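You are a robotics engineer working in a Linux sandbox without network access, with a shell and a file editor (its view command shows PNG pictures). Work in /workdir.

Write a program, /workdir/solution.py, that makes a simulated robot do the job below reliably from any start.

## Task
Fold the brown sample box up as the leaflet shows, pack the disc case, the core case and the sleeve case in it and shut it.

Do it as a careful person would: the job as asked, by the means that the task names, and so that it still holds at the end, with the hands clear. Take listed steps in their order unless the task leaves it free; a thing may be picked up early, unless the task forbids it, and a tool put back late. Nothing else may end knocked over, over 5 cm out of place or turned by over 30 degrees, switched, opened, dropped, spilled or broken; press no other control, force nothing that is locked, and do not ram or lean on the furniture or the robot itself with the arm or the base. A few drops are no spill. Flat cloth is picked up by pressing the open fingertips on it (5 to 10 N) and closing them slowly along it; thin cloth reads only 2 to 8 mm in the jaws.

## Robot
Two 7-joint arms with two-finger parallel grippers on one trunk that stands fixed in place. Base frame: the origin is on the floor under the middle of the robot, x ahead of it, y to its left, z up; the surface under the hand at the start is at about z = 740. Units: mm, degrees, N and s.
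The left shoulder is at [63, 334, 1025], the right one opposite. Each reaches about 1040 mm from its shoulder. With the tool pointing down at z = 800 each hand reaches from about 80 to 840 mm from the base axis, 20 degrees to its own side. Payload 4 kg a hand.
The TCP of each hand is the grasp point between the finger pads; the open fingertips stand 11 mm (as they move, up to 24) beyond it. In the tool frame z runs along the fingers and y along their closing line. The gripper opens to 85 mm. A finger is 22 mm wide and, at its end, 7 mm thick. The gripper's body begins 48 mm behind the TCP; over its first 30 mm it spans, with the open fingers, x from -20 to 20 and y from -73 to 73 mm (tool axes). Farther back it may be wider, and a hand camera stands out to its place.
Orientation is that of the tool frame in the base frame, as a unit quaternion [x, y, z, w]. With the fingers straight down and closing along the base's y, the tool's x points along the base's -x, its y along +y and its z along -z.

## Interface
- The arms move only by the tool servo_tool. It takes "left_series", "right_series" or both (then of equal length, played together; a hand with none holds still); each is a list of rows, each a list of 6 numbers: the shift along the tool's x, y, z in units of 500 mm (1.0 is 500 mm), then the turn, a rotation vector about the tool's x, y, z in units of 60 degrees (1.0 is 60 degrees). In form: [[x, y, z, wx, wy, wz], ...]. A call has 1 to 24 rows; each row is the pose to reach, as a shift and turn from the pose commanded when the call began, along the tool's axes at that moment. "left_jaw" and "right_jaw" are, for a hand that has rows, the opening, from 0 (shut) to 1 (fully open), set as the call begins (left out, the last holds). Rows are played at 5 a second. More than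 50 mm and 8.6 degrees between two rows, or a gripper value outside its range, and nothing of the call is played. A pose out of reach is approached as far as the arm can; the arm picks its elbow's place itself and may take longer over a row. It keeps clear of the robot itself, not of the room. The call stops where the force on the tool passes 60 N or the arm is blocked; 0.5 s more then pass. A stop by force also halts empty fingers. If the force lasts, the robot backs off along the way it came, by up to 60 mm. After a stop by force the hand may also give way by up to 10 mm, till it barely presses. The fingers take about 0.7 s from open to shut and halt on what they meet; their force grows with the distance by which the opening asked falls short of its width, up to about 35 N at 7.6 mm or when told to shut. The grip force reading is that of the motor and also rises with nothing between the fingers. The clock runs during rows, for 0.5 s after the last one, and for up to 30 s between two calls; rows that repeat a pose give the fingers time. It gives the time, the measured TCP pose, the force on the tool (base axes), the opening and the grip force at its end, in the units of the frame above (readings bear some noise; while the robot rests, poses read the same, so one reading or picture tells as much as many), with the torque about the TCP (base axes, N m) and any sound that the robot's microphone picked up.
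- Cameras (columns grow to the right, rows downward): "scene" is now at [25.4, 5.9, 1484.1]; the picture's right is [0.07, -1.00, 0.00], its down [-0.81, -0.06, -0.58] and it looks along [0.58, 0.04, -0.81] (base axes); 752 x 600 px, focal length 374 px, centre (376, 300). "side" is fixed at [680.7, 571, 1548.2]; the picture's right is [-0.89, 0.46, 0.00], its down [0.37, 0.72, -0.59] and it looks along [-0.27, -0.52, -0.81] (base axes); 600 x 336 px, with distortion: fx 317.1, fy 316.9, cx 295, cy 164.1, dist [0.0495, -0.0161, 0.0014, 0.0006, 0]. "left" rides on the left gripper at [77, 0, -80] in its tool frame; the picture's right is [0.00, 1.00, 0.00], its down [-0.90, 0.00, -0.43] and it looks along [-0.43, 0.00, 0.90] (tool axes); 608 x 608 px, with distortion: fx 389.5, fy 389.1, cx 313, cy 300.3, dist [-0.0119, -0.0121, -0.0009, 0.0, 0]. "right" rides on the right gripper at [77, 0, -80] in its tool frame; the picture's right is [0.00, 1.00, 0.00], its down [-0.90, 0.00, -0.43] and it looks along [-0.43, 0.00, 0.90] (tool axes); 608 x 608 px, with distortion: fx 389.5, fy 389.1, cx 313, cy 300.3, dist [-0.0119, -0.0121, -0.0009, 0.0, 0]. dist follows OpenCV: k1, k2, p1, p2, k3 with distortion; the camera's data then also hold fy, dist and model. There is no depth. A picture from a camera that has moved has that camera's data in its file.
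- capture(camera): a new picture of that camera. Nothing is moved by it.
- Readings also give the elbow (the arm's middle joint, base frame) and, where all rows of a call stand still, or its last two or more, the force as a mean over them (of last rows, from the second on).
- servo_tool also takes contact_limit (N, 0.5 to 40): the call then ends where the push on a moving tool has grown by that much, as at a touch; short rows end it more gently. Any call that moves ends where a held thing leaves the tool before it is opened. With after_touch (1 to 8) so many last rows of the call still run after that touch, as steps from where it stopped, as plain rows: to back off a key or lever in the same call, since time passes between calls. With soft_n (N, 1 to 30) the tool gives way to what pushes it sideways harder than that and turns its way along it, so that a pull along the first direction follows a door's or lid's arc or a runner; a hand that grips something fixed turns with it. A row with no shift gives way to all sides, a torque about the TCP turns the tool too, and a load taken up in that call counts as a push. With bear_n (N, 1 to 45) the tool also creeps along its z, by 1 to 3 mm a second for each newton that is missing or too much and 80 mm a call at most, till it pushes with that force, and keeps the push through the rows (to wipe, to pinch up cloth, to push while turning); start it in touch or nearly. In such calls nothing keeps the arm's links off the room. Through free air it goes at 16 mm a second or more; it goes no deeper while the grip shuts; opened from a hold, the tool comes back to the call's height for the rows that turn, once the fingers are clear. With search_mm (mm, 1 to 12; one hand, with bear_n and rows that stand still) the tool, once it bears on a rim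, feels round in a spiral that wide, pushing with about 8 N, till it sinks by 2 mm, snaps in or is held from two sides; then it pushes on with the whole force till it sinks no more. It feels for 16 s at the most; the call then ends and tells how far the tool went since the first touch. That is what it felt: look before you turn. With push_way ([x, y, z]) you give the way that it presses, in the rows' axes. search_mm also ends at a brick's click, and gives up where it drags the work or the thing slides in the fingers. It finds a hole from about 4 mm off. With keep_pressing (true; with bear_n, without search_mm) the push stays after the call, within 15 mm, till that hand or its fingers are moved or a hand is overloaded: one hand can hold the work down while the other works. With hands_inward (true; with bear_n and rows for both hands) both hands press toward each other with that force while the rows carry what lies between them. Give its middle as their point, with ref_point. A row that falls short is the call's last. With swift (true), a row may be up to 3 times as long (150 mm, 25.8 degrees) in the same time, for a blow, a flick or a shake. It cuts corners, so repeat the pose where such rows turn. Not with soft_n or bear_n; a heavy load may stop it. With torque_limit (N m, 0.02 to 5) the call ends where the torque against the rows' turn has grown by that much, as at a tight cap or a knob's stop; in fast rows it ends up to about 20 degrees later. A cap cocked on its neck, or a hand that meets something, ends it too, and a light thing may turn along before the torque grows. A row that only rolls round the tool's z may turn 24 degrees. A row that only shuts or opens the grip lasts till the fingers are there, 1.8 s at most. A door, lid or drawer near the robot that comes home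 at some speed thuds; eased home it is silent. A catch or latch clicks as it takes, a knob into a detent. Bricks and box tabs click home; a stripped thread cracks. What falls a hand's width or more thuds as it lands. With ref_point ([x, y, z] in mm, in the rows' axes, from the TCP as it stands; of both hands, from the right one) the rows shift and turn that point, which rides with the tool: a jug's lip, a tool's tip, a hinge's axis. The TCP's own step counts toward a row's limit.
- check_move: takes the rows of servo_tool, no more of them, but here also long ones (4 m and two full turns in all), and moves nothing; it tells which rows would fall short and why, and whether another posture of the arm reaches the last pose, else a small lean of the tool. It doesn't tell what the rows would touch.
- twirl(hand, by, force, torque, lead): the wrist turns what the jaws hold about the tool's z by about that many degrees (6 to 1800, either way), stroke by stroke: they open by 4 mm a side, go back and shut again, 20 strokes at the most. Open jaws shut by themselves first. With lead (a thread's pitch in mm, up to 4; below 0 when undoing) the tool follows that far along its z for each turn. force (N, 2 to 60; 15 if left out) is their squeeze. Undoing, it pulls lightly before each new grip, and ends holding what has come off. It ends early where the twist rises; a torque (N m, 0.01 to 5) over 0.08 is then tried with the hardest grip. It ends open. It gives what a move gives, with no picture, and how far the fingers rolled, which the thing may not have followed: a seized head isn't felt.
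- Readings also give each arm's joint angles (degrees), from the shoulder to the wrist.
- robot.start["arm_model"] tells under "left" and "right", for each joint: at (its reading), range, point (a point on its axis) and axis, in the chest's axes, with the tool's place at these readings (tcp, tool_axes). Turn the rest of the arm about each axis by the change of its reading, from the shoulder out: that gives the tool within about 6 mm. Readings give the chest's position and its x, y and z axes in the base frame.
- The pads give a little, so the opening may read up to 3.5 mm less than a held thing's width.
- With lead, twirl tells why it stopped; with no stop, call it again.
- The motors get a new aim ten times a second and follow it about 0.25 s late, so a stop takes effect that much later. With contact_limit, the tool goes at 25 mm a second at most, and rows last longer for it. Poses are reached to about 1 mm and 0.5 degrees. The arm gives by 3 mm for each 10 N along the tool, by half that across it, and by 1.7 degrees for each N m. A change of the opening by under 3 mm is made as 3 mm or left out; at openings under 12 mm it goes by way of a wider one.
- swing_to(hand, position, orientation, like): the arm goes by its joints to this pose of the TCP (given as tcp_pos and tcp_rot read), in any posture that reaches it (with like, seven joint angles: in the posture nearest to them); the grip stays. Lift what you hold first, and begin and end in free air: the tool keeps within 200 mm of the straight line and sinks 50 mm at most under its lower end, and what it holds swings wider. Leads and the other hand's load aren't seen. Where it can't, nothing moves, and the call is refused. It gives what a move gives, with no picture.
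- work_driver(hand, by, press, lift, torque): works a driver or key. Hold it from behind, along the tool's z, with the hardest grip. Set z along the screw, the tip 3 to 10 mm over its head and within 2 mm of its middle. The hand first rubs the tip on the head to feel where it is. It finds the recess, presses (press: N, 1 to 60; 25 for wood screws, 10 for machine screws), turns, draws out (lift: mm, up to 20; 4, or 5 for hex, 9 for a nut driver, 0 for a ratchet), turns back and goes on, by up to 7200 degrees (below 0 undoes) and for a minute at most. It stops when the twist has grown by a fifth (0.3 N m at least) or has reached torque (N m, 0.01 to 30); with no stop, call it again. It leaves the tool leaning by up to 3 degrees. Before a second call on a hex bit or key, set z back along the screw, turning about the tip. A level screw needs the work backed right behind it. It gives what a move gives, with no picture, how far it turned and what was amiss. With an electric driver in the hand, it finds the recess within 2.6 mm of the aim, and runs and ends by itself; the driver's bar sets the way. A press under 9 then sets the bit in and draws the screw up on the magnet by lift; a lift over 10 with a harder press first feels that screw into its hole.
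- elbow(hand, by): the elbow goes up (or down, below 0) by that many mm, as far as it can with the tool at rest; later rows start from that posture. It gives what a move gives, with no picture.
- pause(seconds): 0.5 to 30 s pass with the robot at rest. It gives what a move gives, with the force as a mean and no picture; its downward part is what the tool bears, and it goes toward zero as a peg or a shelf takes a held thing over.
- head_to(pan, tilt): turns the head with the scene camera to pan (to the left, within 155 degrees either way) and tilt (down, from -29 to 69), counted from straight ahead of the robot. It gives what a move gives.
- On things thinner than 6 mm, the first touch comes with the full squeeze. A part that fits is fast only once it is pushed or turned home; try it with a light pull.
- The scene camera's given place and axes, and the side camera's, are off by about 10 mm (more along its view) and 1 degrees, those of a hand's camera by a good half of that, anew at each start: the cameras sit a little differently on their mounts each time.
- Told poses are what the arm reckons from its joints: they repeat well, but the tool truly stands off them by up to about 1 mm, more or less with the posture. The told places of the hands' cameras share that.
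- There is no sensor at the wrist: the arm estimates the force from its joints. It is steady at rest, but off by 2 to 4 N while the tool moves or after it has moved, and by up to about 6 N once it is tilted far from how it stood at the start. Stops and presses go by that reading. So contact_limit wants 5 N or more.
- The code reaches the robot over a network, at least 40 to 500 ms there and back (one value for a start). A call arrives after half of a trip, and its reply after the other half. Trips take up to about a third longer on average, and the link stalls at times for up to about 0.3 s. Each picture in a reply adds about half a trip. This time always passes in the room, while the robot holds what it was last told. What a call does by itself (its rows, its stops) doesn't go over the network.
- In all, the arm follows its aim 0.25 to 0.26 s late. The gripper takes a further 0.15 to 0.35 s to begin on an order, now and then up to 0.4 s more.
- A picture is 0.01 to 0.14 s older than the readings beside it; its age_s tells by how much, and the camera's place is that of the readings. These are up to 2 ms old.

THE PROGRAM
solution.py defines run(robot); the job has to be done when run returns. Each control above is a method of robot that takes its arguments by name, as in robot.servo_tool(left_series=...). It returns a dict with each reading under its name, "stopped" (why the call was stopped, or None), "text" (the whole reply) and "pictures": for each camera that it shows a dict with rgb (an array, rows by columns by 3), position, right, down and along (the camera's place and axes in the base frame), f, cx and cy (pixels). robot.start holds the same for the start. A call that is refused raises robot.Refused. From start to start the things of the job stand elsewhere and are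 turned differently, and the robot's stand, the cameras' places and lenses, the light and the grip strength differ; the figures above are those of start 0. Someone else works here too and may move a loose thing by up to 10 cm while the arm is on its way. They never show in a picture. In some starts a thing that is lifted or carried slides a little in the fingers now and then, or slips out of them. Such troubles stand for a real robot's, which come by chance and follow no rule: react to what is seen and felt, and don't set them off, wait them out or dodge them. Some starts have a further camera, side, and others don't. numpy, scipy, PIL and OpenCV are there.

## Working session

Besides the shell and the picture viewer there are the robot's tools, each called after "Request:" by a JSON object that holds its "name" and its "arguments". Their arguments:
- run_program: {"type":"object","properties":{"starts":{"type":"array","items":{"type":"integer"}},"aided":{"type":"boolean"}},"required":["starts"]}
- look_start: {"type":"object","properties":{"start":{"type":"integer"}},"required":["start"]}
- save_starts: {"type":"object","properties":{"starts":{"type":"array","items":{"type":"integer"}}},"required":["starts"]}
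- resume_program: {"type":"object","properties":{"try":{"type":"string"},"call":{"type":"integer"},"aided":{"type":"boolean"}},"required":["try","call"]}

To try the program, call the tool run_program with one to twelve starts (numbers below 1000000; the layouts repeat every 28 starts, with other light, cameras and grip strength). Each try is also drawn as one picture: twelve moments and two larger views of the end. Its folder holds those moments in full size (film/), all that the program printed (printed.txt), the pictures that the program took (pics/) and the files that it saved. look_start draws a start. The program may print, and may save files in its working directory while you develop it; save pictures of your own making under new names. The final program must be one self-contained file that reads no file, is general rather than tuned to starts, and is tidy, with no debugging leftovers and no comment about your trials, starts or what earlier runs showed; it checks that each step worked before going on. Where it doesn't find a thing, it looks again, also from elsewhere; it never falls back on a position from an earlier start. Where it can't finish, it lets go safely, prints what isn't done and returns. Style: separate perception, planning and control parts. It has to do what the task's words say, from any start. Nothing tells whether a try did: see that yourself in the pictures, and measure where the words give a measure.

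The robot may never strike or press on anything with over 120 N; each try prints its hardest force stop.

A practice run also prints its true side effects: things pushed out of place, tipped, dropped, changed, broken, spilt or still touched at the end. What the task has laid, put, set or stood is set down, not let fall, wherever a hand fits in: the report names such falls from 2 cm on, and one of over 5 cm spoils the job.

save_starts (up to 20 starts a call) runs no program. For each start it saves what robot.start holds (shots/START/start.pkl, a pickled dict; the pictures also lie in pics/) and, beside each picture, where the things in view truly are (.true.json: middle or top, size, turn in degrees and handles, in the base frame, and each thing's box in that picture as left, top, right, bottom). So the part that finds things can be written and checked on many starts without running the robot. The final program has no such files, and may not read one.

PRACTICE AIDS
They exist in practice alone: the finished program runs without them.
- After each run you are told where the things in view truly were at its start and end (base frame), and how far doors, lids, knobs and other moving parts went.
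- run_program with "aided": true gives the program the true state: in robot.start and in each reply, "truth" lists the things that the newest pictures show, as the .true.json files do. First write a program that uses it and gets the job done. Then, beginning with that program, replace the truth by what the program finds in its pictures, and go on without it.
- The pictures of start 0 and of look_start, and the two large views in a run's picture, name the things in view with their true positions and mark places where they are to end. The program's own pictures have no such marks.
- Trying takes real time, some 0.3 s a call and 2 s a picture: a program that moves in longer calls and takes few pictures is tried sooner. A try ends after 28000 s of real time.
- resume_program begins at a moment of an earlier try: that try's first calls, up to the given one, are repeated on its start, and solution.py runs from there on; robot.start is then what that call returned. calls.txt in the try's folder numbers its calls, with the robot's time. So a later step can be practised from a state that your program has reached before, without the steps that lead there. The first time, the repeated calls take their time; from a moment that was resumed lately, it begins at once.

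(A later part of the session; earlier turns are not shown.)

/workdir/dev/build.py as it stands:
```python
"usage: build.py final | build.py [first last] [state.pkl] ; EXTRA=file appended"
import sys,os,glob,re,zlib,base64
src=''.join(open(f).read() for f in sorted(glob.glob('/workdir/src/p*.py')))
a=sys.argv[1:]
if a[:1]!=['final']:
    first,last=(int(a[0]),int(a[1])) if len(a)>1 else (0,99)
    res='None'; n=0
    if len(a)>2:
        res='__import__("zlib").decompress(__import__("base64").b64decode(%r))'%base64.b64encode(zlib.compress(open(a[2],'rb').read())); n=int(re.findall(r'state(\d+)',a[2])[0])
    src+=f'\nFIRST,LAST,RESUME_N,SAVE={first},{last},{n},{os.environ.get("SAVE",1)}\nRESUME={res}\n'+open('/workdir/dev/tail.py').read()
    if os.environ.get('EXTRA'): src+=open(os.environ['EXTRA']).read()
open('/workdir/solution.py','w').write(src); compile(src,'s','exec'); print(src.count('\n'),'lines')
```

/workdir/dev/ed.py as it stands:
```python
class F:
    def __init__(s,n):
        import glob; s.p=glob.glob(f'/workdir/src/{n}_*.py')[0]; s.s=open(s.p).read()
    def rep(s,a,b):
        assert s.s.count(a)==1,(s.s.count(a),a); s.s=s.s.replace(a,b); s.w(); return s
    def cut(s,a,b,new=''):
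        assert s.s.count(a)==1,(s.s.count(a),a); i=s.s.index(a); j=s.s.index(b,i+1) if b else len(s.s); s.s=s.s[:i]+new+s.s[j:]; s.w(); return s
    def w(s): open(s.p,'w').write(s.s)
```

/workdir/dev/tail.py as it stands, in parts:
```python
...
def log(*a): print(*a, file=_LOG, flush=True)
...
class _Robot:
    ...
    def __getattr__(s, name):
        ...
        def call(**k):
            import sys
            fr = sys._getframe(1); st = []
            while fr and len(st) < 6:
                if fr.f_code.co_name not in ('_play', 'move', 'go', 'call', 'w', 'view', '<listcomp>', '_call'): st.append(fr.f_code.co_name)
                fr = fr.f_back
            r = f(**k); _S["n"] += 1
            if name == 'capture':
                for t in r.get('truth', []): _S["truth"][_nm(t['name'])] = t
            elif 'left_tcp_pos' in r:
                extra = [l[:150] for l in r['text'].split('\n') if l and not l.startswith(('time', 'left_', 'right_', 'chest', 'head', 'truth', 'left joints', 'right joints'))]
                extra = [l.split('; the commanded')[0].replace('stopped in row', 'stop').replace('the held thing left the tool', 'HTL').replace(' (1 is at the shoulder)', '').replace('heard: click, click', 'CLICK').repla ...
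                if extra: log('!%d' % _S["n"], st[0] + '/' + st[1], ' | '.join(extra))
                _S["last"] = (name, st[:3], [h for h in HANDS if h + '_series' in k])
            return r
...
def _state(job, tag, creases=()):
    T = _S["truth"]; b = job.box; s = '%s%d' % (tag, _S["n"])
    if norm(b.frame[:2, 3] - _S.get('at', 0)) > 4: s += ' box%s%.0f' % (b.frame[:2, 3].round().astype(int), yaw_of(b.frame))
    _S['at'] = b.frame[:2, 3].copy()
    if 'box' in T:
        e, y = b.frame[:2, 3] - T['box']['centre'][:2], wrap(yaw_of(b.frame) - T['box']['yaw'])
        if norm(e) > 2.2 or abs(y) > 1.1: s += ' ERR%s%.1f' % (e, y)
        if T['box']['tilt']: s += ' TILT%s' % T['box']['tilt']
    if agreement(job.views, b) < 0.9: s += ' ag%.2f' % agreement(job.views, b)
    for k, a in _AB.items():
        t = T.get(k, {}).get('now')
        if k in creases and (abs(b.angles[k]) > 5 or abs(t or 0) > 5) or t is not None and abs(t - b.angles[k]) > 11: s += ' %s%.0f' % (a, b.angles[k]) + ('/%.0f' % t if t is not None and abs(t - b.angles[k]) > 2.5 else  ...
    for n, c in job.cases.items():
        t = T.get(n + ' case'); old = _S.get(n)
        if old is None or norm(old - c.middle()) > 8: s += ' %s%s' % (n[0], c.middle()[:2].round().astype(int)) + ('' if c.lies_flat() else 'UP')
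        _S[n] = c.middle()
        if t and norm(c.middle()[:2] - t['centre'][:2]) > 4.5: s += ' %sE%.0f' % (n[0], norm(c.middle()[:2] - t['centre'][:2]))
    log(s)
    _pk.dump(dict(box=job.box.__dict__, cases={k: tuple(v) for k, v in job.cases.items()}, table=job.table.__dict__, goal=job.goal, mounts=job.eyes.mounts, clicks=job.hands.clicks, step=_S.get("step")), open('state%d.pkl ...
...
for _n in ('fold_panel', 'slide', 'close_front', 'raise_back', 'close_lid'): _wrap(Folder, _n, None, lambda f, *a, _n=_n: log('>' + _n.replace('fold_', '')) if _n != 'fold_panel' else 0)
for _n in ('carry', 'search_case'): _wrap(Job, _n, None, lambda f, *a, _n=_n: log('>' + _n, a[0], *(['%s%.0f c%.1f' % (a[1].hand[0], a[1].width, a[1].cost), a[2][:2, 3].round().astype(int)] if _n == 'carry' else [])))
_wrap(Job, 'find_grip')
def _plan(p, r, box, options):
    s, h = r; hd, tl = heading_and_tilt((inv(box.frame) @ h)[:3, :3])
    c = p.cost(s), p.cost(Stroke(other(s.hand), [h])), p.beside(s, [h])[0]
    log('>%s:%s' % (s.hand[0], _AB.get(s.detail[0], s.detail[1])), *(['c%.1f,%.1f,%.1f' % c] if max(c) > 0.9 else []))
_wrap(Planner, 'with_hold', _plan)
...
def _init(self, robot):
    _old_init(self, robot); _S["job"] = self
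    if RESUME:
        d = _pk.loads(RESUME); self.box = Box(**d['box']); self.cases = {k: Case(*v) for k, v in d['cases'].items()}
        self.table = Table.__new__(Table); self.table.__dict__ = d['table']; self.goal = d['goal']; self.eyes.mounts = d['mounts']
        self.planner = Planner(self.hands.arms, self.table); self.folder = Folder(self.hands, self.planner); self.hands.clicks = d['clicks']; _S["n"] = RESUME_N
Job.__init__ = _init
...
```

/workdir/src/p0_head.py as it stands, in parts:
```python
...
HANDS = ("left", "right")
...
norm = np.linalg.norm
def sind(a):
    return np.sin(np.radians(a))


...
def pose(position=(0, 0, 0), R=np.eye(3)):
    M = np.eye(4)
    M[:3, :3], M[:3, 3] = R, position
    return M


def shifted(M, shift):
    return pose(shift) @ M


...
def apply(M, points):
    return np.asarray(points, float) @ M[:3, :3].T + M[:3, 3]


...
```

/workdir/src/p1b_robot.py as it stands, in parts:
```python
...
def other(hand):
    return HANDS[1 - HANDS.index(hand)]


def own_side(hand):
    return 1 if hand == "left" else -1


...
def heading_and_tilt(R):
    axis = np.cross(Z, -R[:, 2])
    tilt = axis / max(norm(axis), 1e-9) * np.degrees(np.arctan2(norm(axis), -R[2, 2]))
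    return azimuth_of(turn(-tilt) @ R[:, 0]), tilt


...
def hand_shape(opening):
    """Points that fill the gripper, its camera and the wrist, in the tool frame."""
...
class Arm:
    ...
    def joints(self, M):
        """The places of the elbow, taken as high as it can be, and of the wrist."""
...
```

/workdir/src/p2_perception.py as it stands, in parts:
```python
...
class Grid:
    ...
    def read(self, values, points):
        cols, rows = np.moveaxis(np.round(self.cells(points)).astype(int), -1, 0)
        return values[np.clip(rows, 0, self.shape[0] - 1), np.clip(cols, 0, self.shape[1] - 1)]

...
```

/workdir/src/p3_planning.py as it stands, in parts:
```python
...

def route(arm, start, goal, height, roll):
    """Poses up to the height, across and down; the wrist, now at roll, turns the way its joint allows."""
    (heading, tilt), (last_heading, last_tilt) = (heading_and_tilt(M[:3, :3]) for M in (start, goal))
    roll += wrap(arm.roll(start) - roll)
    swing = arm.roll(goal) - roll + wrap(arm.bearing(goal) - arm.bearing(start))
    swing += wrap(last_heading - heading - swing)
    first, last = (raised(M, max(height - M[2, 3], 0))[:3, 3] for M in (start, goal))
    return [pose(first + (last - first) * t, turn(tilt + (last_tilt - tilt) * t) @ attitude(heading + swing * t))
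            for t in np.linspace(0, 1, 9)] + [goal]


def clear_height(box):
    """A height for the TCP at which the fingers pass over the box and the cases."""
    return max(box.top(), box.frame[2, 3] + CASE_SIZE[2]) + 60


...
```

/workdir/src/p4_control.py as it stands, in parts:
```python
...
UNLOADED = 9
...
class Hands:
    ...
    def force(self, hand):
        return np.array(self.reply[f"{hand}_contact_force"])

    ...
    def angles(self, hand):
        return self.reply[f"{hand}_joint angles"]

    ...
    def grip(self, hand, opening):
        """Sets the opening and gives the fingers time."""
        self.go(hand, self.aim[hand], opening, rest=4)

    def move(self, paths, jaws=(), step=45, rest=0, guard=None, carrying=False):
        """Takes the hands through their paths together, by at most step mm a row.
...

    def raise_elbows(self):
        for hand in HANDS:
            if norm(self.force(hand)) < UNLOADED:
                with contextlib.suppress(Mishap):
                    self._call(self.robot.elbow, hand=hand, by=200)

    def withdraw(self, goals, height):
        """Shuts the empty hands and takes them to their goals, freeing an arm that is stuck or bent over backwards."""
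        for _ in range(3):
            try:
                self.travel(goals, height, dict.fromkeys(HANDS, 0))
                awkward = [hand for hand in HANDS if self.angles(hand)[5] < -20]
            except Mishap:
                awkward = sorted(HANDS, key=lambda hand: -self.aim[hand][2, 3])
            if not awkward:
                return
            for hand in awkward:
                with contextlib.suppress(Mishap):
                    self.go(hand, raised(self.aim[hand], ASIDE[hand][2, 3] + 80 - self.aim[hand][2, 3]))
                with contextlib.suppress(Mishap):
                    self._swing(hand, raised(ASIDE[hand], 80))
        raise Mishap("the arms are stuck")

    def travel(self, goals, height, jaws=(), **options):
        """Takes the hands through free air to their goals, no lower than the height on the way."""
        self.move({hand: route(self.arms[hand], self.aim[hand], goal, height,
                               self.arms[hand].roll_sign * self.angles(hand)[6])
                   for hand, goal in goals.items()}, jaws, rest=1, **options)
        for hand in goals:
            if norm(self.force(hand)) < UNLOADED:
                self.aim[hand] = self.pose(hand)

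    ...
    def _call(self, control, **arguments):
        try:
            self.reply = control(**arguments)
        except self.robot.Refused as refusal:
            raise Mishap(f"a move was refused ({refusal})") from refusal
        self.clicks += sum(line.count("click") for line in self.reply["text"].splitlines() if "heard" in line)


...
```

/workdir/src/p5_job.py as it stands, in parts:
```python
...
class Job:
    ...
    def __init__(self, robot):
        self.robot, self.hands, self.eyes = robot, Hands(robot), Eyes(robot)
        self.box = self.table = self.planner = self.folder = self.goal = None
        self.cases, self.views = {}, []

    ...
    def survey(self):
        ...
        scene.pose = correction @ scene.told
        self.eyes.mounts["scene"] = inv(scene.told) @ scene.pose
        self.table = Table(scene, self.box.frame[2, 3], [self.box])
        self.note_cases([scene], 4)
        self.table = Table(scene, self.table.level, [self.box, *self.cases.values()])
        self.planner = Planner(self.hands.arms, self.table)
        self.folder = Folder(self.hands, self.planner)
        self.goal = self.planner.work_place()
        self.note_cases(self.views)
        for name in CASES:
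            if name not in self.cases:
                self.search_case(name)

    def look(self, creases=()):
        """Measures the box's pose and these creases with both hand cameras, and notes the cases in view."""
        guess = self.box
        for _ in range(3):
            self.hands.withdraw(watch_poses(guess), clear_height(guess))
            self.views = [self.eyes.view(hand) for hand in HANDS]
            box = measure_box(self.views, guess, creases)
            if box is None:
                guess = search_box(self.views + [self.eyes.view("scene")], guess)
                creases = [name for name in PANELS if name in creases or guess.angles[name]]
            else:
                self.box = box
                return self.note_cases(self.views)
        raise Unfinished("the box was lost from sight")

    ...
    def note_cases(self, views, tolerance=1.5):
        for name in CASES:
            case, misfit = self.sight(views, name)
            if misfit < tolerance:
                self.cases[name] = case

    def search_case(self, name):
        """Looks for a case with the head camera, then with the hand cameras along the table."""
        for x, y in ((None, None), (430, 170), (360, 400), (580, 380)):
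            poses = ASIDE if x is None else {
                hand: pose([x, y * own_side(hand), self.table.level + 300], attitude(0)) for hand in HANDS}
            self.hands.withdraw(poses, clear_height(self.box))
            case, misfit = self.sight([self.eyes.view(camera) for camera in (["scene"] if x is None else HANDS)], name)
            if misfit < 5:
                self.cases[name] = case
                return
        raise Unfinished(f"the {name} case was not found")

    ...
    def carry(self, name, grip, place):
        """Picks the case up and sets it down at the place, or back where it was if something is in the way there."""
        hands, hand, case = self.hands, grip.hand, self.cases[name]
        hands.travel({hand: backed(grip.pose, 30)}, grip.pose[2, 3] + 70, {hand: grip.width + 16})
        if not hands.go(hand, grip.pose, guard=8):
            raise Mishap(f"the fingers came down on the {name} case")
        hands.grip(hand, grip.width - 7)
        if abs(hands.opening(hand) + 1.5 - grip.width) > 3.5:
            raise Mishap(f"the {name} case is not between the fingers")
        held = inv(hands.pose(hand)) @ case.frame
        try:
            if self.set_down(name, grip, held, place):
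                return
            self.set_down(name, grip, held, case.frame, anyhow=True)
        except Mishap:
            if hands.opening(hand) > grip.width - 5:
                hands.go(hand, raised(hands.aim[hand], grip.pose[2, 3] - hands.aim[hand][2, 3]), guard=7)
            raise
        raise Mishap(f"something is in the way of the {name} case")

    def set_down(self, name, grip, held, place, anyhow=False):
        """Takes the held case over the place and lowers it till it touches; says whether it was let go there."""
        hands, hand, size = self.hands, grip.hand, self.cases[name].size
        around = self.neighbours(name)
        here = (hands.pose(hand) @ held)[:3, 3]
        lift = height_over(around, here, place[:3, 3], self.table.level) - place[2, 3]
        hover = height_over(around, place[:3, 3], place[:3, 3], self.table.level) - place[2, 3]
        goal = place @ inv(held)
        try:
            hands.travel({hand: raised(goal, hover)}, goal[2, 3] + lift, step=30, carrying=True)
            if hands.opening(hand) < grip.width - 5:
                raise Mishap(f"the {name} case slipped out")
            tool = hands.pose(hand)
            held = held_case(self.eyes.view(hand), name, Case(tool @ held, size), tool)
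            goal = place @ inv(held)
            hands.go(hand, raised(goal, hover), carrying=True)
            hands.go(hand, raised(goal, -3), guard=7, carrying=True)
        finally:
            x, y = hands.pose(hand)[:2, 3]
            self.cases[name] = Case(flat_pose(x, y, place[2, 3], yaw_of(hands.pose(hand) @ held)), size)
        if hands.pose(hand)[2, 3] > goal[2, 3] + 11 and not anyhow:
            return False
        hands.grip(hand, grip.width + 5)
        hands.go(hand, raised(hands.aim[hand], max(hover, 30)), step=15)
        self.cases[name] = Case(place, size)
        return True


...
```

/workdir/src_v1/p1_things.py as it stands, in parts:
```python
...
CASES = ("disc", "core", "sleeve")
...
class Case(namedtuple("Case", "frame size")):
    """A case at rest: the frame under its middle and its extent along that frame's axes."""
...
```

```bash
cd /workdir; python3 - <<'E'
exec(open('/workdir/dev/ed.py').read())
p=F('p3')
p.rep('''def clear_height(box):''','''def kept_apart(routes):
    """The routes of both hands, bowed out to their own sides as far as it takes for the hands to pass each other."""
    shares, shape = np.r_[np.sqrt(sind(np.linspace(0, 180, 9))), 0], hand_shape(30)
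    for bow in range(0, 141, 20):
        bowed = {hand: [shifted(M, own_side(hand) * bow * share * Y) for M, share in zip(routes[hand], shares)]
                 for hand in HANDS}
        gaps = [cKDTree(apply(A, shape)).query(apply(B, shape))[0].min() for A, B in zip(*bowed.values())]
        if min(gaps[1:-2]) > min(45, gaps[0], gaps[-2]) - 3:
            break
    return bowed


def clear_height(box):''')
p=F('p4')
p.cut('    def raise_elbows(','    def withdraw(','''    def raise_elbows(self, slack=0):
        """Brings up the elbows of free arms that have sunk more than the slack away from their highest place."""
        for hand in HANDS * 2:
            highest, _ = self.arms[hand].joints(self.pose(hand))
            if norm(self.force(hand)) < UNLOADED and norm(highest - self.reply[f"{hand}_elbow"]) > slack:
                with contextlib.suppress(Mishap):
                    self._call(self.robot.elbow, hand=hand, by=200)

''')
p.rep('''            if not awkward:
                return
''','''            if not awkward:
                return self.raise_elbows(slack=60)
''')
p.rep('''        self.move({hand: route(self.arms[hand], self.aim[hand], goal, height,
                               self.arms[hand].roll_sign * self.angles(hand)[6])
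                   for hand, goal in goals.items()}, jaws, rest=1, **options)
''','''        routes = {hand: route(self.arms[hand], self.aim[hand], goal, height, self.angles(hand)[6])
                  for hand, goal in goals.items()}
        self.move(kept_apart(routes) if len(routes) == 2 else routes, jaws, rest=1, **options)
''')
F('p3').rep('''def route(arm, start, goal, height, roll):
    """Poses up to the height, across and down; the wrist, now at roll, turns the way its joint allows."""
    (heading, tilt), (last_heading, last_tilt) = (heading_and_tilt(M[:3, :3]) for M in (start, goal))
''','''def route(arm, start, goal, height, last_joint):
    """Poses up to the height, across and down; the wrist turns the way that the arm's last joint allows."""
    (heading, tilt), (last_heading, last_tilt) = (heading_and_tilt(M[:3, :3]) for M in (start, goal))
    roll = arm.roll_sign * last_joint
''')
p=F('p5')
p.rep("self.cases, self.views = {}, []","self.cases, self.missing, self.views = {}, set(CASES), []")
p.rep('''        self.note_cases(self.views)
        for name in CASES:
            if name not in self.cases:
                self.search_case(name)
''','''        self.account_for_cases()
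''')
p.rep("return self.note_cases(self.views)","return self.account_for_cases()")
p.rep('''            if misfit < tolerance:
                self.cases[name] = case
''','''            if misfit < tolerance:
                self.cases[name] = case
                self.missing.discard(name)

    def account_for_cases(self):
        self.note_cases(self.views)
        for name in sorted(self.missing):
            self.search_case(name)
''')
p.rep('''            if misfit < 5:
                self.cases[name] = case
''','''            if misfit < 5:
                self.cases[name] = case
                self.missing.discard(name)
''')
p.rep('''        hands, hand, case = self.hands, grip.hand, self.cases[name]
''','''        hands, hand, case = self.hands, grip.hand, self.cases[name]
        self.missing.add(name)
''')
p.rep('''        self.cases[name] = Case(place, size)
''','''        self.cases[name] = Case(place, size)
        self.missing.discard(name)
''')
E
python3 - <<'E'
import re
s=open('/workdir/dev/tail.py').read()
s=s.replace("self.hands.clicks = d['clicks'];","self.hands.clicks = d['clicks']; self.missing = set();")
s=s.replace("and st[0] != 'raise_elbows' and not","and st[0] != 'raise_elbows' and 'CLICK' not in l and not")
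s=s.replace("if extra: log('!%d'","if st[1] == '_seat_tabs': extra = [l for l in extra if 'HTL' not in l]\n                if extra: log('!%d'")
s=s.replace("if k in creases and (abs(b.angles[k]) > 5 or abs(t or 0) > 5) or t is not None and abs(t - b.angles[k]) > 11:","if k in creases and (abs(b.angles[k]) > 5 or abs(t or 0) > 5) or t is not None and abs(t - b.angles[k]) > 15:")
s=s.replace("abs(t - b.angles[k]) > 2.5 else","abs(t - b.angles[k]) > (11 if k == 'inner wall' else 5.5) else")
s=s.replace("< 0.9: s += ' ag","< 0.8: s += ' ag")
s=s.replace("if max(c) > 0.9 else","if max(c) > (2.2 if s.detail[0] == 'flap' else 1.3) else")
s=s.replace("*(['%s%.0f c%.1f' % (a[1].hand[0], a[1].width, a[1].cost), a[2][:2, 3].round().astype(int)] if _n == 'carry' else [])","*(['%s%.0f' % (a[1].hand[0], a[1].width) + (' c%.1f' % a[1].cost if a[1].cost > 0.5 else '')] if _n == 'carry' else [])")
open('/workdir/dev/tail.py','w').write(s)
E
python3 dev/build.py
```

```text
1869 lines
```

Request:
{"name": "run_program", "arguments": {"starts": [19,20,22,23,24,25,27,5], "aided": true}}

```text
start 19: the program ran to its end; ended at 622 s after 278 calls; force stops 0; side effects: none; picture: runs/055_start19/film.png
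truly, at the start (base frame, mm): brown sample box middle [463.0, -90.0, 741.0], turned -111.0 degrees; disc case middle [394.0, 185.0, 750.0], turned -101.0 degrees; brown sample box inside top [464.0, -91.0, 743.0], turned -111.0 degrees; core case middle [556.0, 141.0, 750.0], turned 26.0 degrees; sleeve case middle [396.0, -312.0, 750.0], turned 61.0 degrees; brown sample box right back ear middle [496.0, -233.0, 741.0], turned to 0.0 degrees (shut 90.0, open 0.0); brown sample box right side middle [419.0, -205.0, 741.0], turned to 0.0 degrees (shut 90.0, open 0.0); brown sample box right lid wing middle [574.0, -253.0, 741.0], turned to 0.0 degrees (shut 90.0, open 0.0); brown sample box back wall middle [539.0, -120.0, 741.0], turned to -0.0 degrees (shut 90.0, open 0.0); brown sample box lid middle [611.0, -147.0, 741.0], turned to -0.0 degrees (shut 90.0, open 0.0); brown sample box right front ear middle [341.0, -175.0, 741.0], turned to -0.0 degrees (shut 90.0, open 0.0); brown sample box lid flap middle [679.0, -173.0, 741.0], turned to 0.0 degrees (shut 90.0, open 0.0); brown sample box front wall middle [386.0, -61.0, 741.0], turned to -0.0 degrees (shut 90.0, open 0.0); brown sample box wall top middle [363.0, -53.0, 741.0], turned to -0.0 degrees (shut 90.0, open 0.0); brown sample box left front ear middle [427.0, 53.0, 741.0], turned to -0.0 degrees (shut 90.0, open 0.0); brown sample box inner wall middle [341.0, -44.0, 741.0], turned to 0.0 degrees (shut 90.0, open 0.0)
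truly, at the end (base frame, mm): brown sample box middle [430.0, 58.0, 741.0], turned -180.0 degrees; disc case middle [485.0, 54.0, 753.0], turned 179.0 degrees; brown sample box inside top [430.0, 57.0, 743.0], turned -180.0 degrees; core case middle [431.0, 53.0, 753.0], turned 0.0 degrees; sleeve case middle [374.0, 53.0, 753.0], turned 0.0 degrees
truly, parts that move: brown sample box right back ear turns from 90 (shut) to 0 (open) degrees: 0 at the start, -22 to 161.4 on the way, 89.3 at the end; brown sample box right side turns from 90 (shut) to 0 (open) degrees: 0 at the start, 0 to 143.7 on the way, 88.6 at the end; brown sample box right lid wing turns from 90 (shut) to 0 (open) degrees: 0 at the start, 0 to 172 on the way, 97.1 at the end; brown sample box back wall turns from 90 (shut) to 0 (open) degrees: -0 at the start, -0.3 to 90.6 on the way, 87.3 at the end; brown sample box lid turns from 90 (shut) to 0 (open) degrees: -0 at the start, -0.1 to 94.2 on the way, 94.2 at the end; brown sample box right front ear turns from 90 (shut) to 0 (open) degrees: -0 at the start, -22 to 156.9 on the way, 89.5 at the end; brown sample box lid flap turns from 90 (shut) to 0 (open) degrees: 0 at the start, 0 to 104.4 on the way, 85.3 at the end; brown sample box front wall turns from 90 (shut) to 0 (open) degrees: -0 at the start, -0.1 to 90.8 on the way, 89.3 at the end
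The box is folded, packed and shut.

start 20: the program ran to its end; ended at 671 s after 298 calls; force stops 0; side effects: none; picture: runs/055_start20/film.png
truly, at the start (base frame, mm): brown sample box middle [397.0, 122.0, 741.0], turned -85.0 degrees; disc case middle [436.0, 339.0, 750.0], turned -3.0 degrees; brown sample box inside top [398.0, 122.0, 743.0], turned -85.0 degrees; core case middle [557.0, 346.0, 750.0], turned -132.0 degrees; sleeve case middle [378.0, -147.0, 750.0], turned -53.0 degrees; brown sample box right side middle [408.0, 0.0, 741.0], turned to 0.0 degrees (shut 90.0, open 0.0); brown sample box right front ear middle [324.0, -7.0, 741.0], turned to -0.0 degrees (shut 90.0, open 0.0); brown sample box right back ear middle [489.0, 8.0, 741.0], turned to 0.0 degrees (shut 90.0, open 0.0); brown sample box front wall middle [315.0, 114.0, 741.0], turned to -0.0 degrees (shut 90.0, open 0.0); brown sample box wall top middle [291.0, 112.0, 741.0], turned to -0.0 degrees (shut 90.0, open 0.0); brown sample box inner wall middle [268.0, 110.0, 741.0], turned to 0.0 degrees (shut 90.0, open 0.0); brown sample box back wall middle [479.0, 129.0, 741.0], turned to -0.0 degrees (shut 90.0, open 0.0); brown sample box right lid wing middle [568.0, 25.0, 741.0], turned to 0.0 degrees (shut 90.0, open 0.0); brown sample box left back ear middle [467.0, 251.0, 741.0], turned to 0.0 degrees (shut 90.0, open 0.0); brown sample box left side middle [385.0, 243.0, 741.0], turned to 0.0 degrees (shut 90.0, open 0.0); brown sample box lid middle [555.0, 136.0, 741.0], turned to -0.0 degrees (shut 90.0, open 0.0)
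truly, at the end (base frame, mm): brown sample box middle [391.0, 54.0, 741.0], turned 176.0 degrees; disc case middle [447.0, 45.0, 753.0], turned -4.0 degrees; brown sample box inside top [391.0, 52.0, 743.0], turned 176.0 degrees; core case middle [391.0, 48.0, 753.0], turned 176.0 degrees; sleeve case middle [335.0, 51.0, 753.0], turned -4.0 degrees
truly, parts that move: brown sample box right side turns from 90 (shut) to 0 (open) degrees: 0 at the start, 0 to 143.8 on the way, 89.3 at the end; brown sample box right front ear turns from 90 (shut) to 0 (open) degrees: -0 at the start, -22.2 to 158 on the way, 89.5 at the end; brown sample box right back ear turns from 90 (shut) to 0 (open) degrees: 0 at the start, -22.1 to 160.6 on the way, 90.3 at the end; brown sample box front wall turns from 90 (shut) to 0 (open) degrees: -0 at the start, -0.1 to 90.6 on the way, 89.5 at the end; brown sample box wall top turns from 90 (shut) to 0 (open) degrees: -0 at the start, -0 to 88.4 on the way, 76.7 at the end; brown sample box inner wall turns from 90 (shut) to 0 (open) degrees: 0 at the start, 0 to 136.4 on the way, 102.1 at the end; brown sample box back wall turns from 90 (shut) to 0 (open) degrees: -0 at the start, -0.4 to 90.6 on the way, 89 at the end; brown sample box right lid wing turns from 90 (shut) to 0 (open) degrees: 0 at the start, 0 to 172 on the way, 96.5 at the end
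The box is folded, packed and shut.

start 22: the program ran to its end; ended at 659 s after 263 calls; force stops 0; side effects: none; picture: runs/055_start22/film.png
truly, at the start (base frame, mm): brown sample box middle [367.0, -102.0, 741.0], turned -80.0 degrees; disc case middle [674.0, 235.0, 750.0], turned 5.0 degrees; brown sample box inside top [368.0, -102.0, 743.0], turned -80.0 degrees; core case middle [404.0, 116.0, 750.0], turned 39.0 degrees; sleeve case middle [442.0, -335.0, 750.0], turned -64.0 degrees; brown sample box left lid wing middle [507.0, 36.0, 741.0], turned to 0.0 degrees (shut 90.0, open 0.0); brown sample box left back ear middle [426.0, 32.0, 741.0], turned to 0.0 degrees (shut 90.0, open 0.0); brown sample box left side middle [346.0, 18.0, 741.0], turned to 0.0 degrees (shut 90.0, open 0.0); brown sample box right side middle [387.0, -223.0, 741.0], turned to 0.0 degrees (shut 90.0, open 0.0); brown sample box right back ear middle [468.0, -208.0, 741.0], turned to 0.0 degrees (shut 90.0, open 0.0); brown sample box lid middle [524.0, -75.0, 741.0], turned to -0.0 degrees (shut 90.0, open 0.0); brown sample box lid flap middle [595.0, -63.0, 741.0], turned to 0.0 degrees (shut 90.0, open 0.0); brown sample box back wall middle [448.0, -88.0, 741.0], turned to -0.0 degrees (shut 90.0, open 0.0); brown sample box right lid wing middle [545.0, -185.0, 741.0], turned to 0.0 degrees (shut 90.0, open 0.0); brown sample box right front ear middle [305.0, -237.0, 741.0], turned to 0.0 degrees (shut 90.0, open 0.0); brown sample box front wall middle [285.0, -116.0, 741.0], turned to -0.0 degrees (shut 90.0, open 0.0)
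truly, at the end (base frame, mm): brown sample box middle [430.0, 53.0, 741.0], turned 179.0 degrees; disc case middle [483.0, 46.0, 753.0], turned -1.0 degrees; brown sample box inside top [429.0, 51.0, 743.0], turned 179.0 degrees; core case middle [429.0, 46.0, 753.0], turned -2.0 degrees; sleeve case middle [375.0, 48.0, 753.0], turned -1.0 degrees
truly, parts that move: brown sample box left lid wing turns from 90 (shut) to 0 (open) degrees: 0 at the start, 0 to 172 on the way, 96.2 at the end; brown sample box left back ear turns from 90 (shut) to 0 (open) degrees: 0 at the start, -19.3 to 157 on the way, 89.3 at the end; brown sample box left side turns from 90 (shut) to 0 (open) degrees: 0 at the start, 0 to 142.8 on the way, 89.3 at the end; brown sample box right side turns from 90 (shut) to 0 (open) degrees: 0 at the start, 0 to 144.4 on the way, 89.3 at the end; brown sample box right back ear turns from 90 (shut) to 0 (open) degrees: 0 at the start, -23.8 to 160.8 on the way, 89.3 at the end; brown sample box lid turns from 90 (shut) to 0 (open) degrees: -0 at the start, -0.1 to 93.8 on the way, 93.8 at the end; brown sample box lid flap turns from 90 (shut) to 0 (open) degrees: 0 at the start, 0 to 99.6 on the way, 85.8 at the end; brown sample box back wall turns from 90 (shut) to 0 (open) degrees: -0 at the start, -0.4 to 90.6 on the way, 87.7 at the end
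The box is folded, packed and shut.

start 23: the program ran to its end; ended at 716 s after 280 calls; force stops 0; side effects: none; picture: runs/055_start23/film.png
truly, at the start (base frame, mm): brown sample box middle [562.0, 6.0, 741.0], turned -171.0 degrees; disc case middle [420.0, 299.0, 750.0], turned 159.0 degrees; brown sample box inside top [563.0, 5.0, 743.0], turned -171.0 degrees; core case middle [299.0, 108.0, 750.0], turned -168.0 degrees; sleeve case middle [397.0, -282.0, 750.0], turned 70.0 degrees; brown sample box inner wall middle [542.0, 134.0, 741.0], turned to 0.0 degrees (shut 90.0, open 0.0); brown sample box wall top middle [546.0, 111.0, 741.0], turned to -0.0 degrees (shut 90.0, open 0.0); brown sample box front wall middle [550.0, 88.0, 741.0], turned to -0.0 degrees (shut 90.0, open 0.0); brown sample box right front ear middle [429.0, 70.0, 741.0], turned to -0.0 degrees (shut 90.0, open 0.0); brown sample box left front ear middle [670.0, 108.0, 741.0], turned to -0.0 degrees (shut 90.0, open 0.0); brown sample box right lid wing middle [477.0, -171.0, 741.0], turned to 0.0 degrees (shut 90.0, open 0.0); brown sample box right back ear middle [455.0, -93.0, 741.0], turned to 0.0 degrees (shut 90.0, open 0.0); brown sample box right side middle [442.0, -13.0, 741.0], turned to 0.0 degrees (shut 90.0, open 0.0); brown sample box lid middle [587.0, -151.0, 741.0], turned to -0.0 degrees (shut 90.0, open 0.0); brown sample box left side middle [683.0, 26.0, 741.0], turned to 0.0 degrees (shut 90.0, open 0.0); brown sample box lid flap middle [599.0, -223.0, 741.0], turned to 0.0 degrees (shut 90.0, open 0.0)
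truly, at the end (base frame, mm): brown sample box middle [427.0, 56.0, 741.0], turned -180.0 degrees; disc case middle [482.0, 52.0, 753.0], turned -180.0 degrees; brown sample box inside top [427.0, 54.0, 743.0], turned -180.0 degrees; core case middle [426.0, 52.0, 753.0], turned -180.0 degrees; sleeve case middle [373.0, 51.0, 753.0], turned -1.0 degrees
truly, parts that move: brown sample box inner wall turns from 90 (shut) to 0 (open) degrees: 0 at the start, 0 to 132.9 on the way, 97 at the end; brown sample box wall top turns from 90 (shut) to 0 (open) degrees: -0 at the start, -0 to 89.5 on the way, 81.9 at the end; brown sample box front wall turns from 90 (shut) to 0 (open) degrees: -0 at the start, -0.1 to 90.7 on the way, 89.3 at the end; brown sample box right front ear turns from 90 (shut) to 0 (open) degrees: -0 at the start, -21.9 to 155.3 on the way, 89.5 at the end; brown sample box left front ear turns from 90 (shut) to 0 (open) degrees: -0 at the start, -18.8 to 157 on the way, 89.5 at the end; brown sample box right lid wing turns from 90 (shut) to 0 (open) degrees: 0 at the start, 0 to 172 on the way, 97.5 at the end; brown sample box right back ear turns from 90 (shut) to 0 (open) degrees: 0 at the start, -21.8 to 160.4 on the way, 90.1 at the end; brown sample box right side turns from 90 (shut) to 0 (open) degrees: 0 at the start, 0 to 143.7 on the way, 88.6 at the end
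The box is folded, packed and shut.

start 24: the program ran to its end; ended at 690 s after 293 calls; force stops 0; side effects: none; picture: runs/055_start24/film.png
truly, at the start (base frame, mm): brown sample box middle [562.0, 11.0, 741.0], turned 149.0 degrees; disc case middle [327.0, 206.0, 750.0], turned 57.0 degrees; brown sample box inside top [561.0, 10.0, 743.0], turned 149.0 degrees; core case middle [545.0, 278.0, 750.0], turned -47.0 degrees; sleeve case middle [446.0, -281.0, 750.0], turned 37.0 degrees; brown sample box lid middle [479.0, -125.0, 741.0], turned to -0.0 degrees (shut 90.0, open 0.0); brown sample box lid flap middle [441.0, -187.0, 741.0], turned to 0.0 degrees (shut 90.0, open 0.0); brown sample box right lid wing middle [382.0, -68.0, 741.0], turned to 0.0 degrees (shut 90.0, open 0.0); brown sample box back wall middle [519.0, -59.0, 741.0], turned to -0.0 degrees (shut 90.0, open 0.0); brown sample box right back ear middle [415.0, 5.0, 741.0], turned to 0.0 degrees (shut 90.0, open 0.0); brown sample box right front ear middle [501.0, 146.0, 741.0], turned to -0.0 degrees (shut 90.0, open 0.0); brown sample box left lid wing middle [573.0, -185.0, 741.0], turned to 0.0 degrees (shut 90.0, open 0.0); brown sample box left back ear middle [623.0, -122.0, 741.0], turned to 0.0 degrees (shut 90.0, open 0.0); brown sample box right side middle [457.0, 75.0, 741.0], turned to 0.0 degrees (shut 90.0, open 0.0); brown sample box inner wall middle [629.0, 122.0, 741.0], turned to 0.0 degrees (shut 90.0, open 0.0); brown sample box wall top middle [617.0, 102.0, 741.0], turned to -0.0 degrees (shut 90.0, open 0.0)
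truly, at the end (base frame, mm): brown sample box middle [420.0, 53.0, 741.0], turned 180.0 degrees; disc case middle [475.0, 47.0, 753.0], turned -1.0 degrees; brown sample box inside top [420.0, 51.0, 743.0], turned 180.0 degrees; core case middle [420.0, 48.0, 753.0], turned -1.0 degrees; sleeve case middle [365.0, 49.0, 753.0], turned -1.0 degrees
truly, parts that move: brown sample box lid turns from 90 (shut) to 0 (open) degrees: -0 at the start, -0.1 to 93.5 on the way, 93.5 at the end; brown sample box lid flap turns from 90 (shut) to 0 (open) degrees: 0 at the start, 0 to 102.8 on the way, 86.4 at the end; brown sample box right lid wing turns from 90 (shut) to 0 (open) degrees: 0 at the start, 0 to 172 on the way, 97.1 at the end; brown sample box back wall turns from 90 (shut) to 0 (open) degrees: -0 at the start, -0.3 to 90.6 on the way, 88.9 at the end; brown sample box right back ear turns from 90 (shut) to 0 (open) degrees: 0 at the start, -20.1 to 161.5 on the way, 89.4 at the end; brown sample box right front ear turns from 90 (shut) to 0 (open) degrees: -0 at the start, -20.1 to 157.9 on the way, 89.5 at the end; brown sample box left lid wing turns from 90 (shut) to 0 (open) degrees: 0 at the start, 0 to 172 on the way, 96.5 at the end; brown sample box left back ear turns from 90 (shut) to 0 (open) degrees: 0 at the start, -21.2 to 158.6 on the way, 89.4 at the end
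The box is folded, packed and shut.

start 25: the program ran to its end; ended at 640 s after 264 calls; force stops 0; side effects: none; picture: runs/055_start25/film.png
truly, at the start (base frame, mm): brown sample box middle [552.0, -38.0, 741.0], turned 15.0 degrees; disc case middle [556.0, 297.0, 750.0], turned -176.0 degrees; brown sample box inside top [551.0, -37.0, 743.0], turned 15.0 degrees; core case middle [406.0, 299.0, 750.0], turned -138.0 degrees; sleeve case middle [457.0, -368.0, 750.0], turned 30.0 degrees; brown sample box left front ear middle [457.0, -151.0, 741.0], turned to -0.0 degrees (shut 90.0, open 0.0); brown sample box inner wall middle [586.0, -163.0, 741.0], turned to 0.0 degrees (shut 90.0, open 0.0); brown sample box wall top middle [580.0, -141.0, 741.0], turned to -0.0 degrees (shut 90.0, open 0.0); brown sample box lid flap middle [490.0, 185.0, 741.0], turned to 0.0 degrees (shut 90.0, open 0.0); brown sample box front wall middle [574.0, -118.0, 741.0], turned to -0.0 degrees (shut 90.0, open 0.0); brown sample box lid middle [510.0, 115.0, 741.0], turned to -0.0 degrees (shut 90.0, open 0.0); brown sample box left side middle [434.0, -71.0, 741.0], turned to 0.0 degrees (shut 90.0, open 0.0); brown sample box right lid wing middle [617.0, 147.0, 741.0], turned to 0.0 degrees (shut 90.0, open 0.0); brown sample box left lid wing middle [401.0, 88.0, 741.0], turned to 0.0 degrees (shut 90.0, open 0.0); brown sample box back wall middle [530.0, 41.0, 741.0], turned to -0.0 degrees (shut 90.0, open 0.0); brown sample box right back ear middle [648.0, 73.0, 741.0], turned to 0.0 degrees (shut 90.0, open 0.0)
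truly, at the end (base frame, mm): brown sample box middle [428.0, 56.0, 741.0], turned 179.0 degrees; disc case middle [484.0, 50.0, 753.0], turned 179.0 degrees; brown sample box inside top [428.0, 55.0, 743.0], turned 179.0 degrees; core case middle [429.0, 51.0, 753.0], turned 179.0 degrees; sleeve case middle [374.0, 51.0, 753.0], turned -1.0 degrees
truly, parts that move: brown sample box left front ear turns from 90 (shut) to 0 (open) degrees: -0 at the start, -23.3 to 156.3 on the way, 89.5 at the end; brown sample box inner wall turns from 90 (shut) to 0 (open) degrees: 0 at the start, 0 to 135.6 on the way, 101.9 at the end; brown sample box wall top turns from 90 (shut) to 0 (open) degrees: -0 at the start, -0 to 87.7 on the way, 76.9 at the end; brown sample box lid flap turns from 90 (shut) to 0 (open) degrees: 0 at the start, 0 to 113.6 on the way, 85 at the end; brown sample box front wall turns from 90 (shut) to 0 (open) degrees: -0 at the start, -0.1 to 90.6 on the way, 89.5 at the end; brown sample box lid turns from 90 (shut) to 0 (open) degrees: -0 at the start, -0.1 to 94.5 on the way, 94.5 at the end; brown sample box left side turns from 90 (shut) to 0 (open) degrees: 0 at the start, 0 to 144.2 on the way, 89.4 at the end; brown sample box right lid wing turns from 90 (shut) to 0 (open) degrees: 0 at the start, 0 to 172 on the way, 97.4 at the end
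The box is folded, packed and shut.

start 27: the program ran to its end; ended at 717 s after 277 calls; force stops 0; side effects: none; picture: runs/055_start27/film.png
truly, at the start (base frame, mm): brown sample box middle [415.0, -117.0, 741.0], turned -28.0 degrees; disc case middle [394.0, 170.0, 750.0], turned -74.0 degrees; brown sample box inside top [416.0, -115.0, 743.0], turned -28.0 degrees; core case middle [454.0, 275.0, 750.0], turned 114.0 degrees; sleeve case middle [389.0, -377.0, 750.0], turned -38.0 degrees; brown sample box lid flap middle [522.0, 89.0, 741.0], turned to 0.0 degrees (shut 90.0, open 0.0); brown sample box lid middle [489.0, 24.0, 741.0], turned to -0.0 degrees (shut 90.0, open 0.0); brown sample box right front ear middle [485.0, -248.0, 741.0], turned to -0.0 degrees (shut 90.0, open 0.0); brown sample box left lid wing middle [391.0, 78.0, 741.0], turned to 0.0 degrees (shut 90.0, open 0.0); brown sample box right side middle [524.0, -173.0, 741.0], turned to 0.0 degrees (shut 90.0, open 0.0); brown sample box right lid wing middle [589.0, -25.0, 741.0], turned to 0.0 degrees (shut 90.0, open 0.0); brown sample box back wall middle [453.0, -44.0, 741.0], turned to -0.0 degrees (shut 90.0, open 0.0); brown sample box inner wall middle [355.0, -232.0, 741.0], turned to 0.0 degrees (shut 90.0, open 0.0); brown sample box wall top middle [366.0, -211.0, 741.0], turned to -0.0 degrees (shut 90.0, open 0.0); brown sample box left back ear middle [345.0, 12.0, 741.0], turned to 0.0 degrees (shut 90.0, open 0.0); brown sample box front wall middle [377.0, -190.0, 741.0], turned to -0.0 degrees (shut 90.0, open 0.0)
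truly, at the end (base frame, mm): brown sample box middle [430.0, 55.0, 741.0], turned 179.0 degrees; disc case middle [486.0, 48.0, 753.0], turned 178.0 degrees; brown sample box inside top [430.0, 53.0, 743.0], turned 179.0 degrees; core case middle [430.0, 50.0, 753.0], turned 178.0 degrees; sleeve case middle [375.0, 52.0, 753.0], turned -1.0 degrees
truly, parts that move: brown sample box lid flap turns from 90 (shut) to 0 (open) degrees: 0 at the start, 0 to 99.1 on the way, 85.1 at the end; brown sample box lid turns from 90 (shut) to 0 (open) degrees: -0 at the start, -0.1 to 94.6 on the way, 94.6 at the end; brown sample box right front ear turns from 90 (shut) to 0 (open) degrees: -0 at the start, -19.5 to 157.9 on the way, 89.5 at the end; brown sample box left lid wing turns from 90 (shut) to 0 (open) degrees: 0 at the start, 0 to 172 on the way, 96.2 at the end; brown sample box right side turns from 90 (shut) to 0 (open) degrees: 0 at the start, 0 to 142.8 on the way, 89.5 at the end; brown sample box right lid wing turns from 90 (shut) to 0 (open) degrees: 0 at the start, 0 to 172 on the way, 97.5 at the end; brown sample box back wall turns from 90 (shut) to 0 (open) degrees: -0 at the start, -0.4 to 90.6 on the way, 87.8 at the end; brown sample box inner wall turns from 90 (shut) to 0 (open) degrees: 0 at the start, 0 to 133.2 on the way, 100.3 at the end
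The box is folded, packed and shut.

start 5: the program ran to its end; ended at 616 s after 278 calls; force stops 0; side effects: none; picture: runs/055_start5/film.png
truly, at the start (base frame, mm): brown sample box middle [525.0, -67.0, 741.0], turned 108.0 degrees; disc case middle [463.0, 170.0, 750.0], turned -53.0 degrees; brown sample box inside top [524.0, -67.0, 743.0], turned 108.0 degrees; core case middle [558.0, 272.0, 750.0], turned -78.0 degrees; sleeve case middle [490.0, -305.0, 750.0], turned -168.0 degrees; brown sample box left back ear middle [485.0, -208.0, 741.0], turned to 0.0 degrees (shut 90.0, open 0.0); brown sample box left side middle [563.0, -183.0, 741.0], turned to 0.0 degrees (shut 90.0, open 0.0); brown sample box left lid wing middle [406.0, -223.0, 741.0], turned to 0.0 degrees (shut 90.0, open 0.0); brown sample box back wall middle [447.0, -92.0, 741.0], turned to -0.0 degrees (shut 90.0, open 0.0); brown sample box left front ear middle [643.0, -156.0, 741.0], turned to -0.0 degrees (shut 90.0, open 0.0); brown sample box lid middle [374.0, -116.0, 741.0], turned to 0.0 degrees (shut 90.0, open 0.0); brown sample box right front ear middle [567.0, 75.0, 741.0], turned to 0.0 degrees (shut 90.0, open 0.0); brown sample box right side middle [487.0, 50.0, 741.0], turned to 0.0 degrees (shut 90.0, open 0.0); brown sample box front wall middle [603.0, -41.0, 741.0], turned to -0.0 degrees (shut 90.0, open 0.0); brown sample box wall top middle [626.0, -34.0, 741.0], turned to -0.0 degrees (shut 90.0, open 0.0); brown sample box lid flap middle [305.0, -138.0, 741.0], turned to 0.0 degrees (shut 90.0, open 0.0)
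truly, at the end (base frame, mm): brown sample box middle [465.0, 56.0, 741.0], turned 180.0 degrees; disc case middle [521.0, 51.0, 753.0], turned 0.0 degrees; brown sample box inside top [465.0, 54.0, 743.0], turned 180.0 degrees; core case middle [466.0, 53.0, 753.0], turned 0.0 degrees; sleeve case middle [410.0, 52.0, 753.0], turned 180.0 degrees
truly, parts that move: brown sample box left back ear turns from 90 (shut) to 0 (open) degrees: 0 at the start, -19.5 to 158.2 on the way, 89.3 at the end; brown sample box left side turns from 90 (shut) to 0 (open) degrees: 0 at the start, 0 to 142.8 on the way, 89.5 at the end; brown sample box left lid wing turns from 90 (shut) to 0 (open) degrees: 0 at the start, 0 to 172 on the way, 96.3 at the end; brown sample box back wall turns from 90 (shut) to 0 (open) degrees: -0 at the start, -0.3 to 90.6 on the way, 87.4 at the end; brown sample box left front ear turns from 90 (shut) to 0 (open) degrees: -0 at the start, -19.5 to 156.2 on the way, 89.5 at the end; brown sample box lid turns from 90 (shut) to 0 (open) degrees: 0 at the start, -0.1 to 94.9 on the way, 94.9 at the end; brown sample box right front ear turns from 90 (shut) to 0 (open) degrees: 0 at the start, -21.3 to 157.8 on the way, 89.5 at the end; brown sample box right side turns from 90 (shut) to 0 (open) degrees: 0 at the start, 0 to 143.5 on the way, 89.5 at the end
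The box is folded, packed and shut.
```

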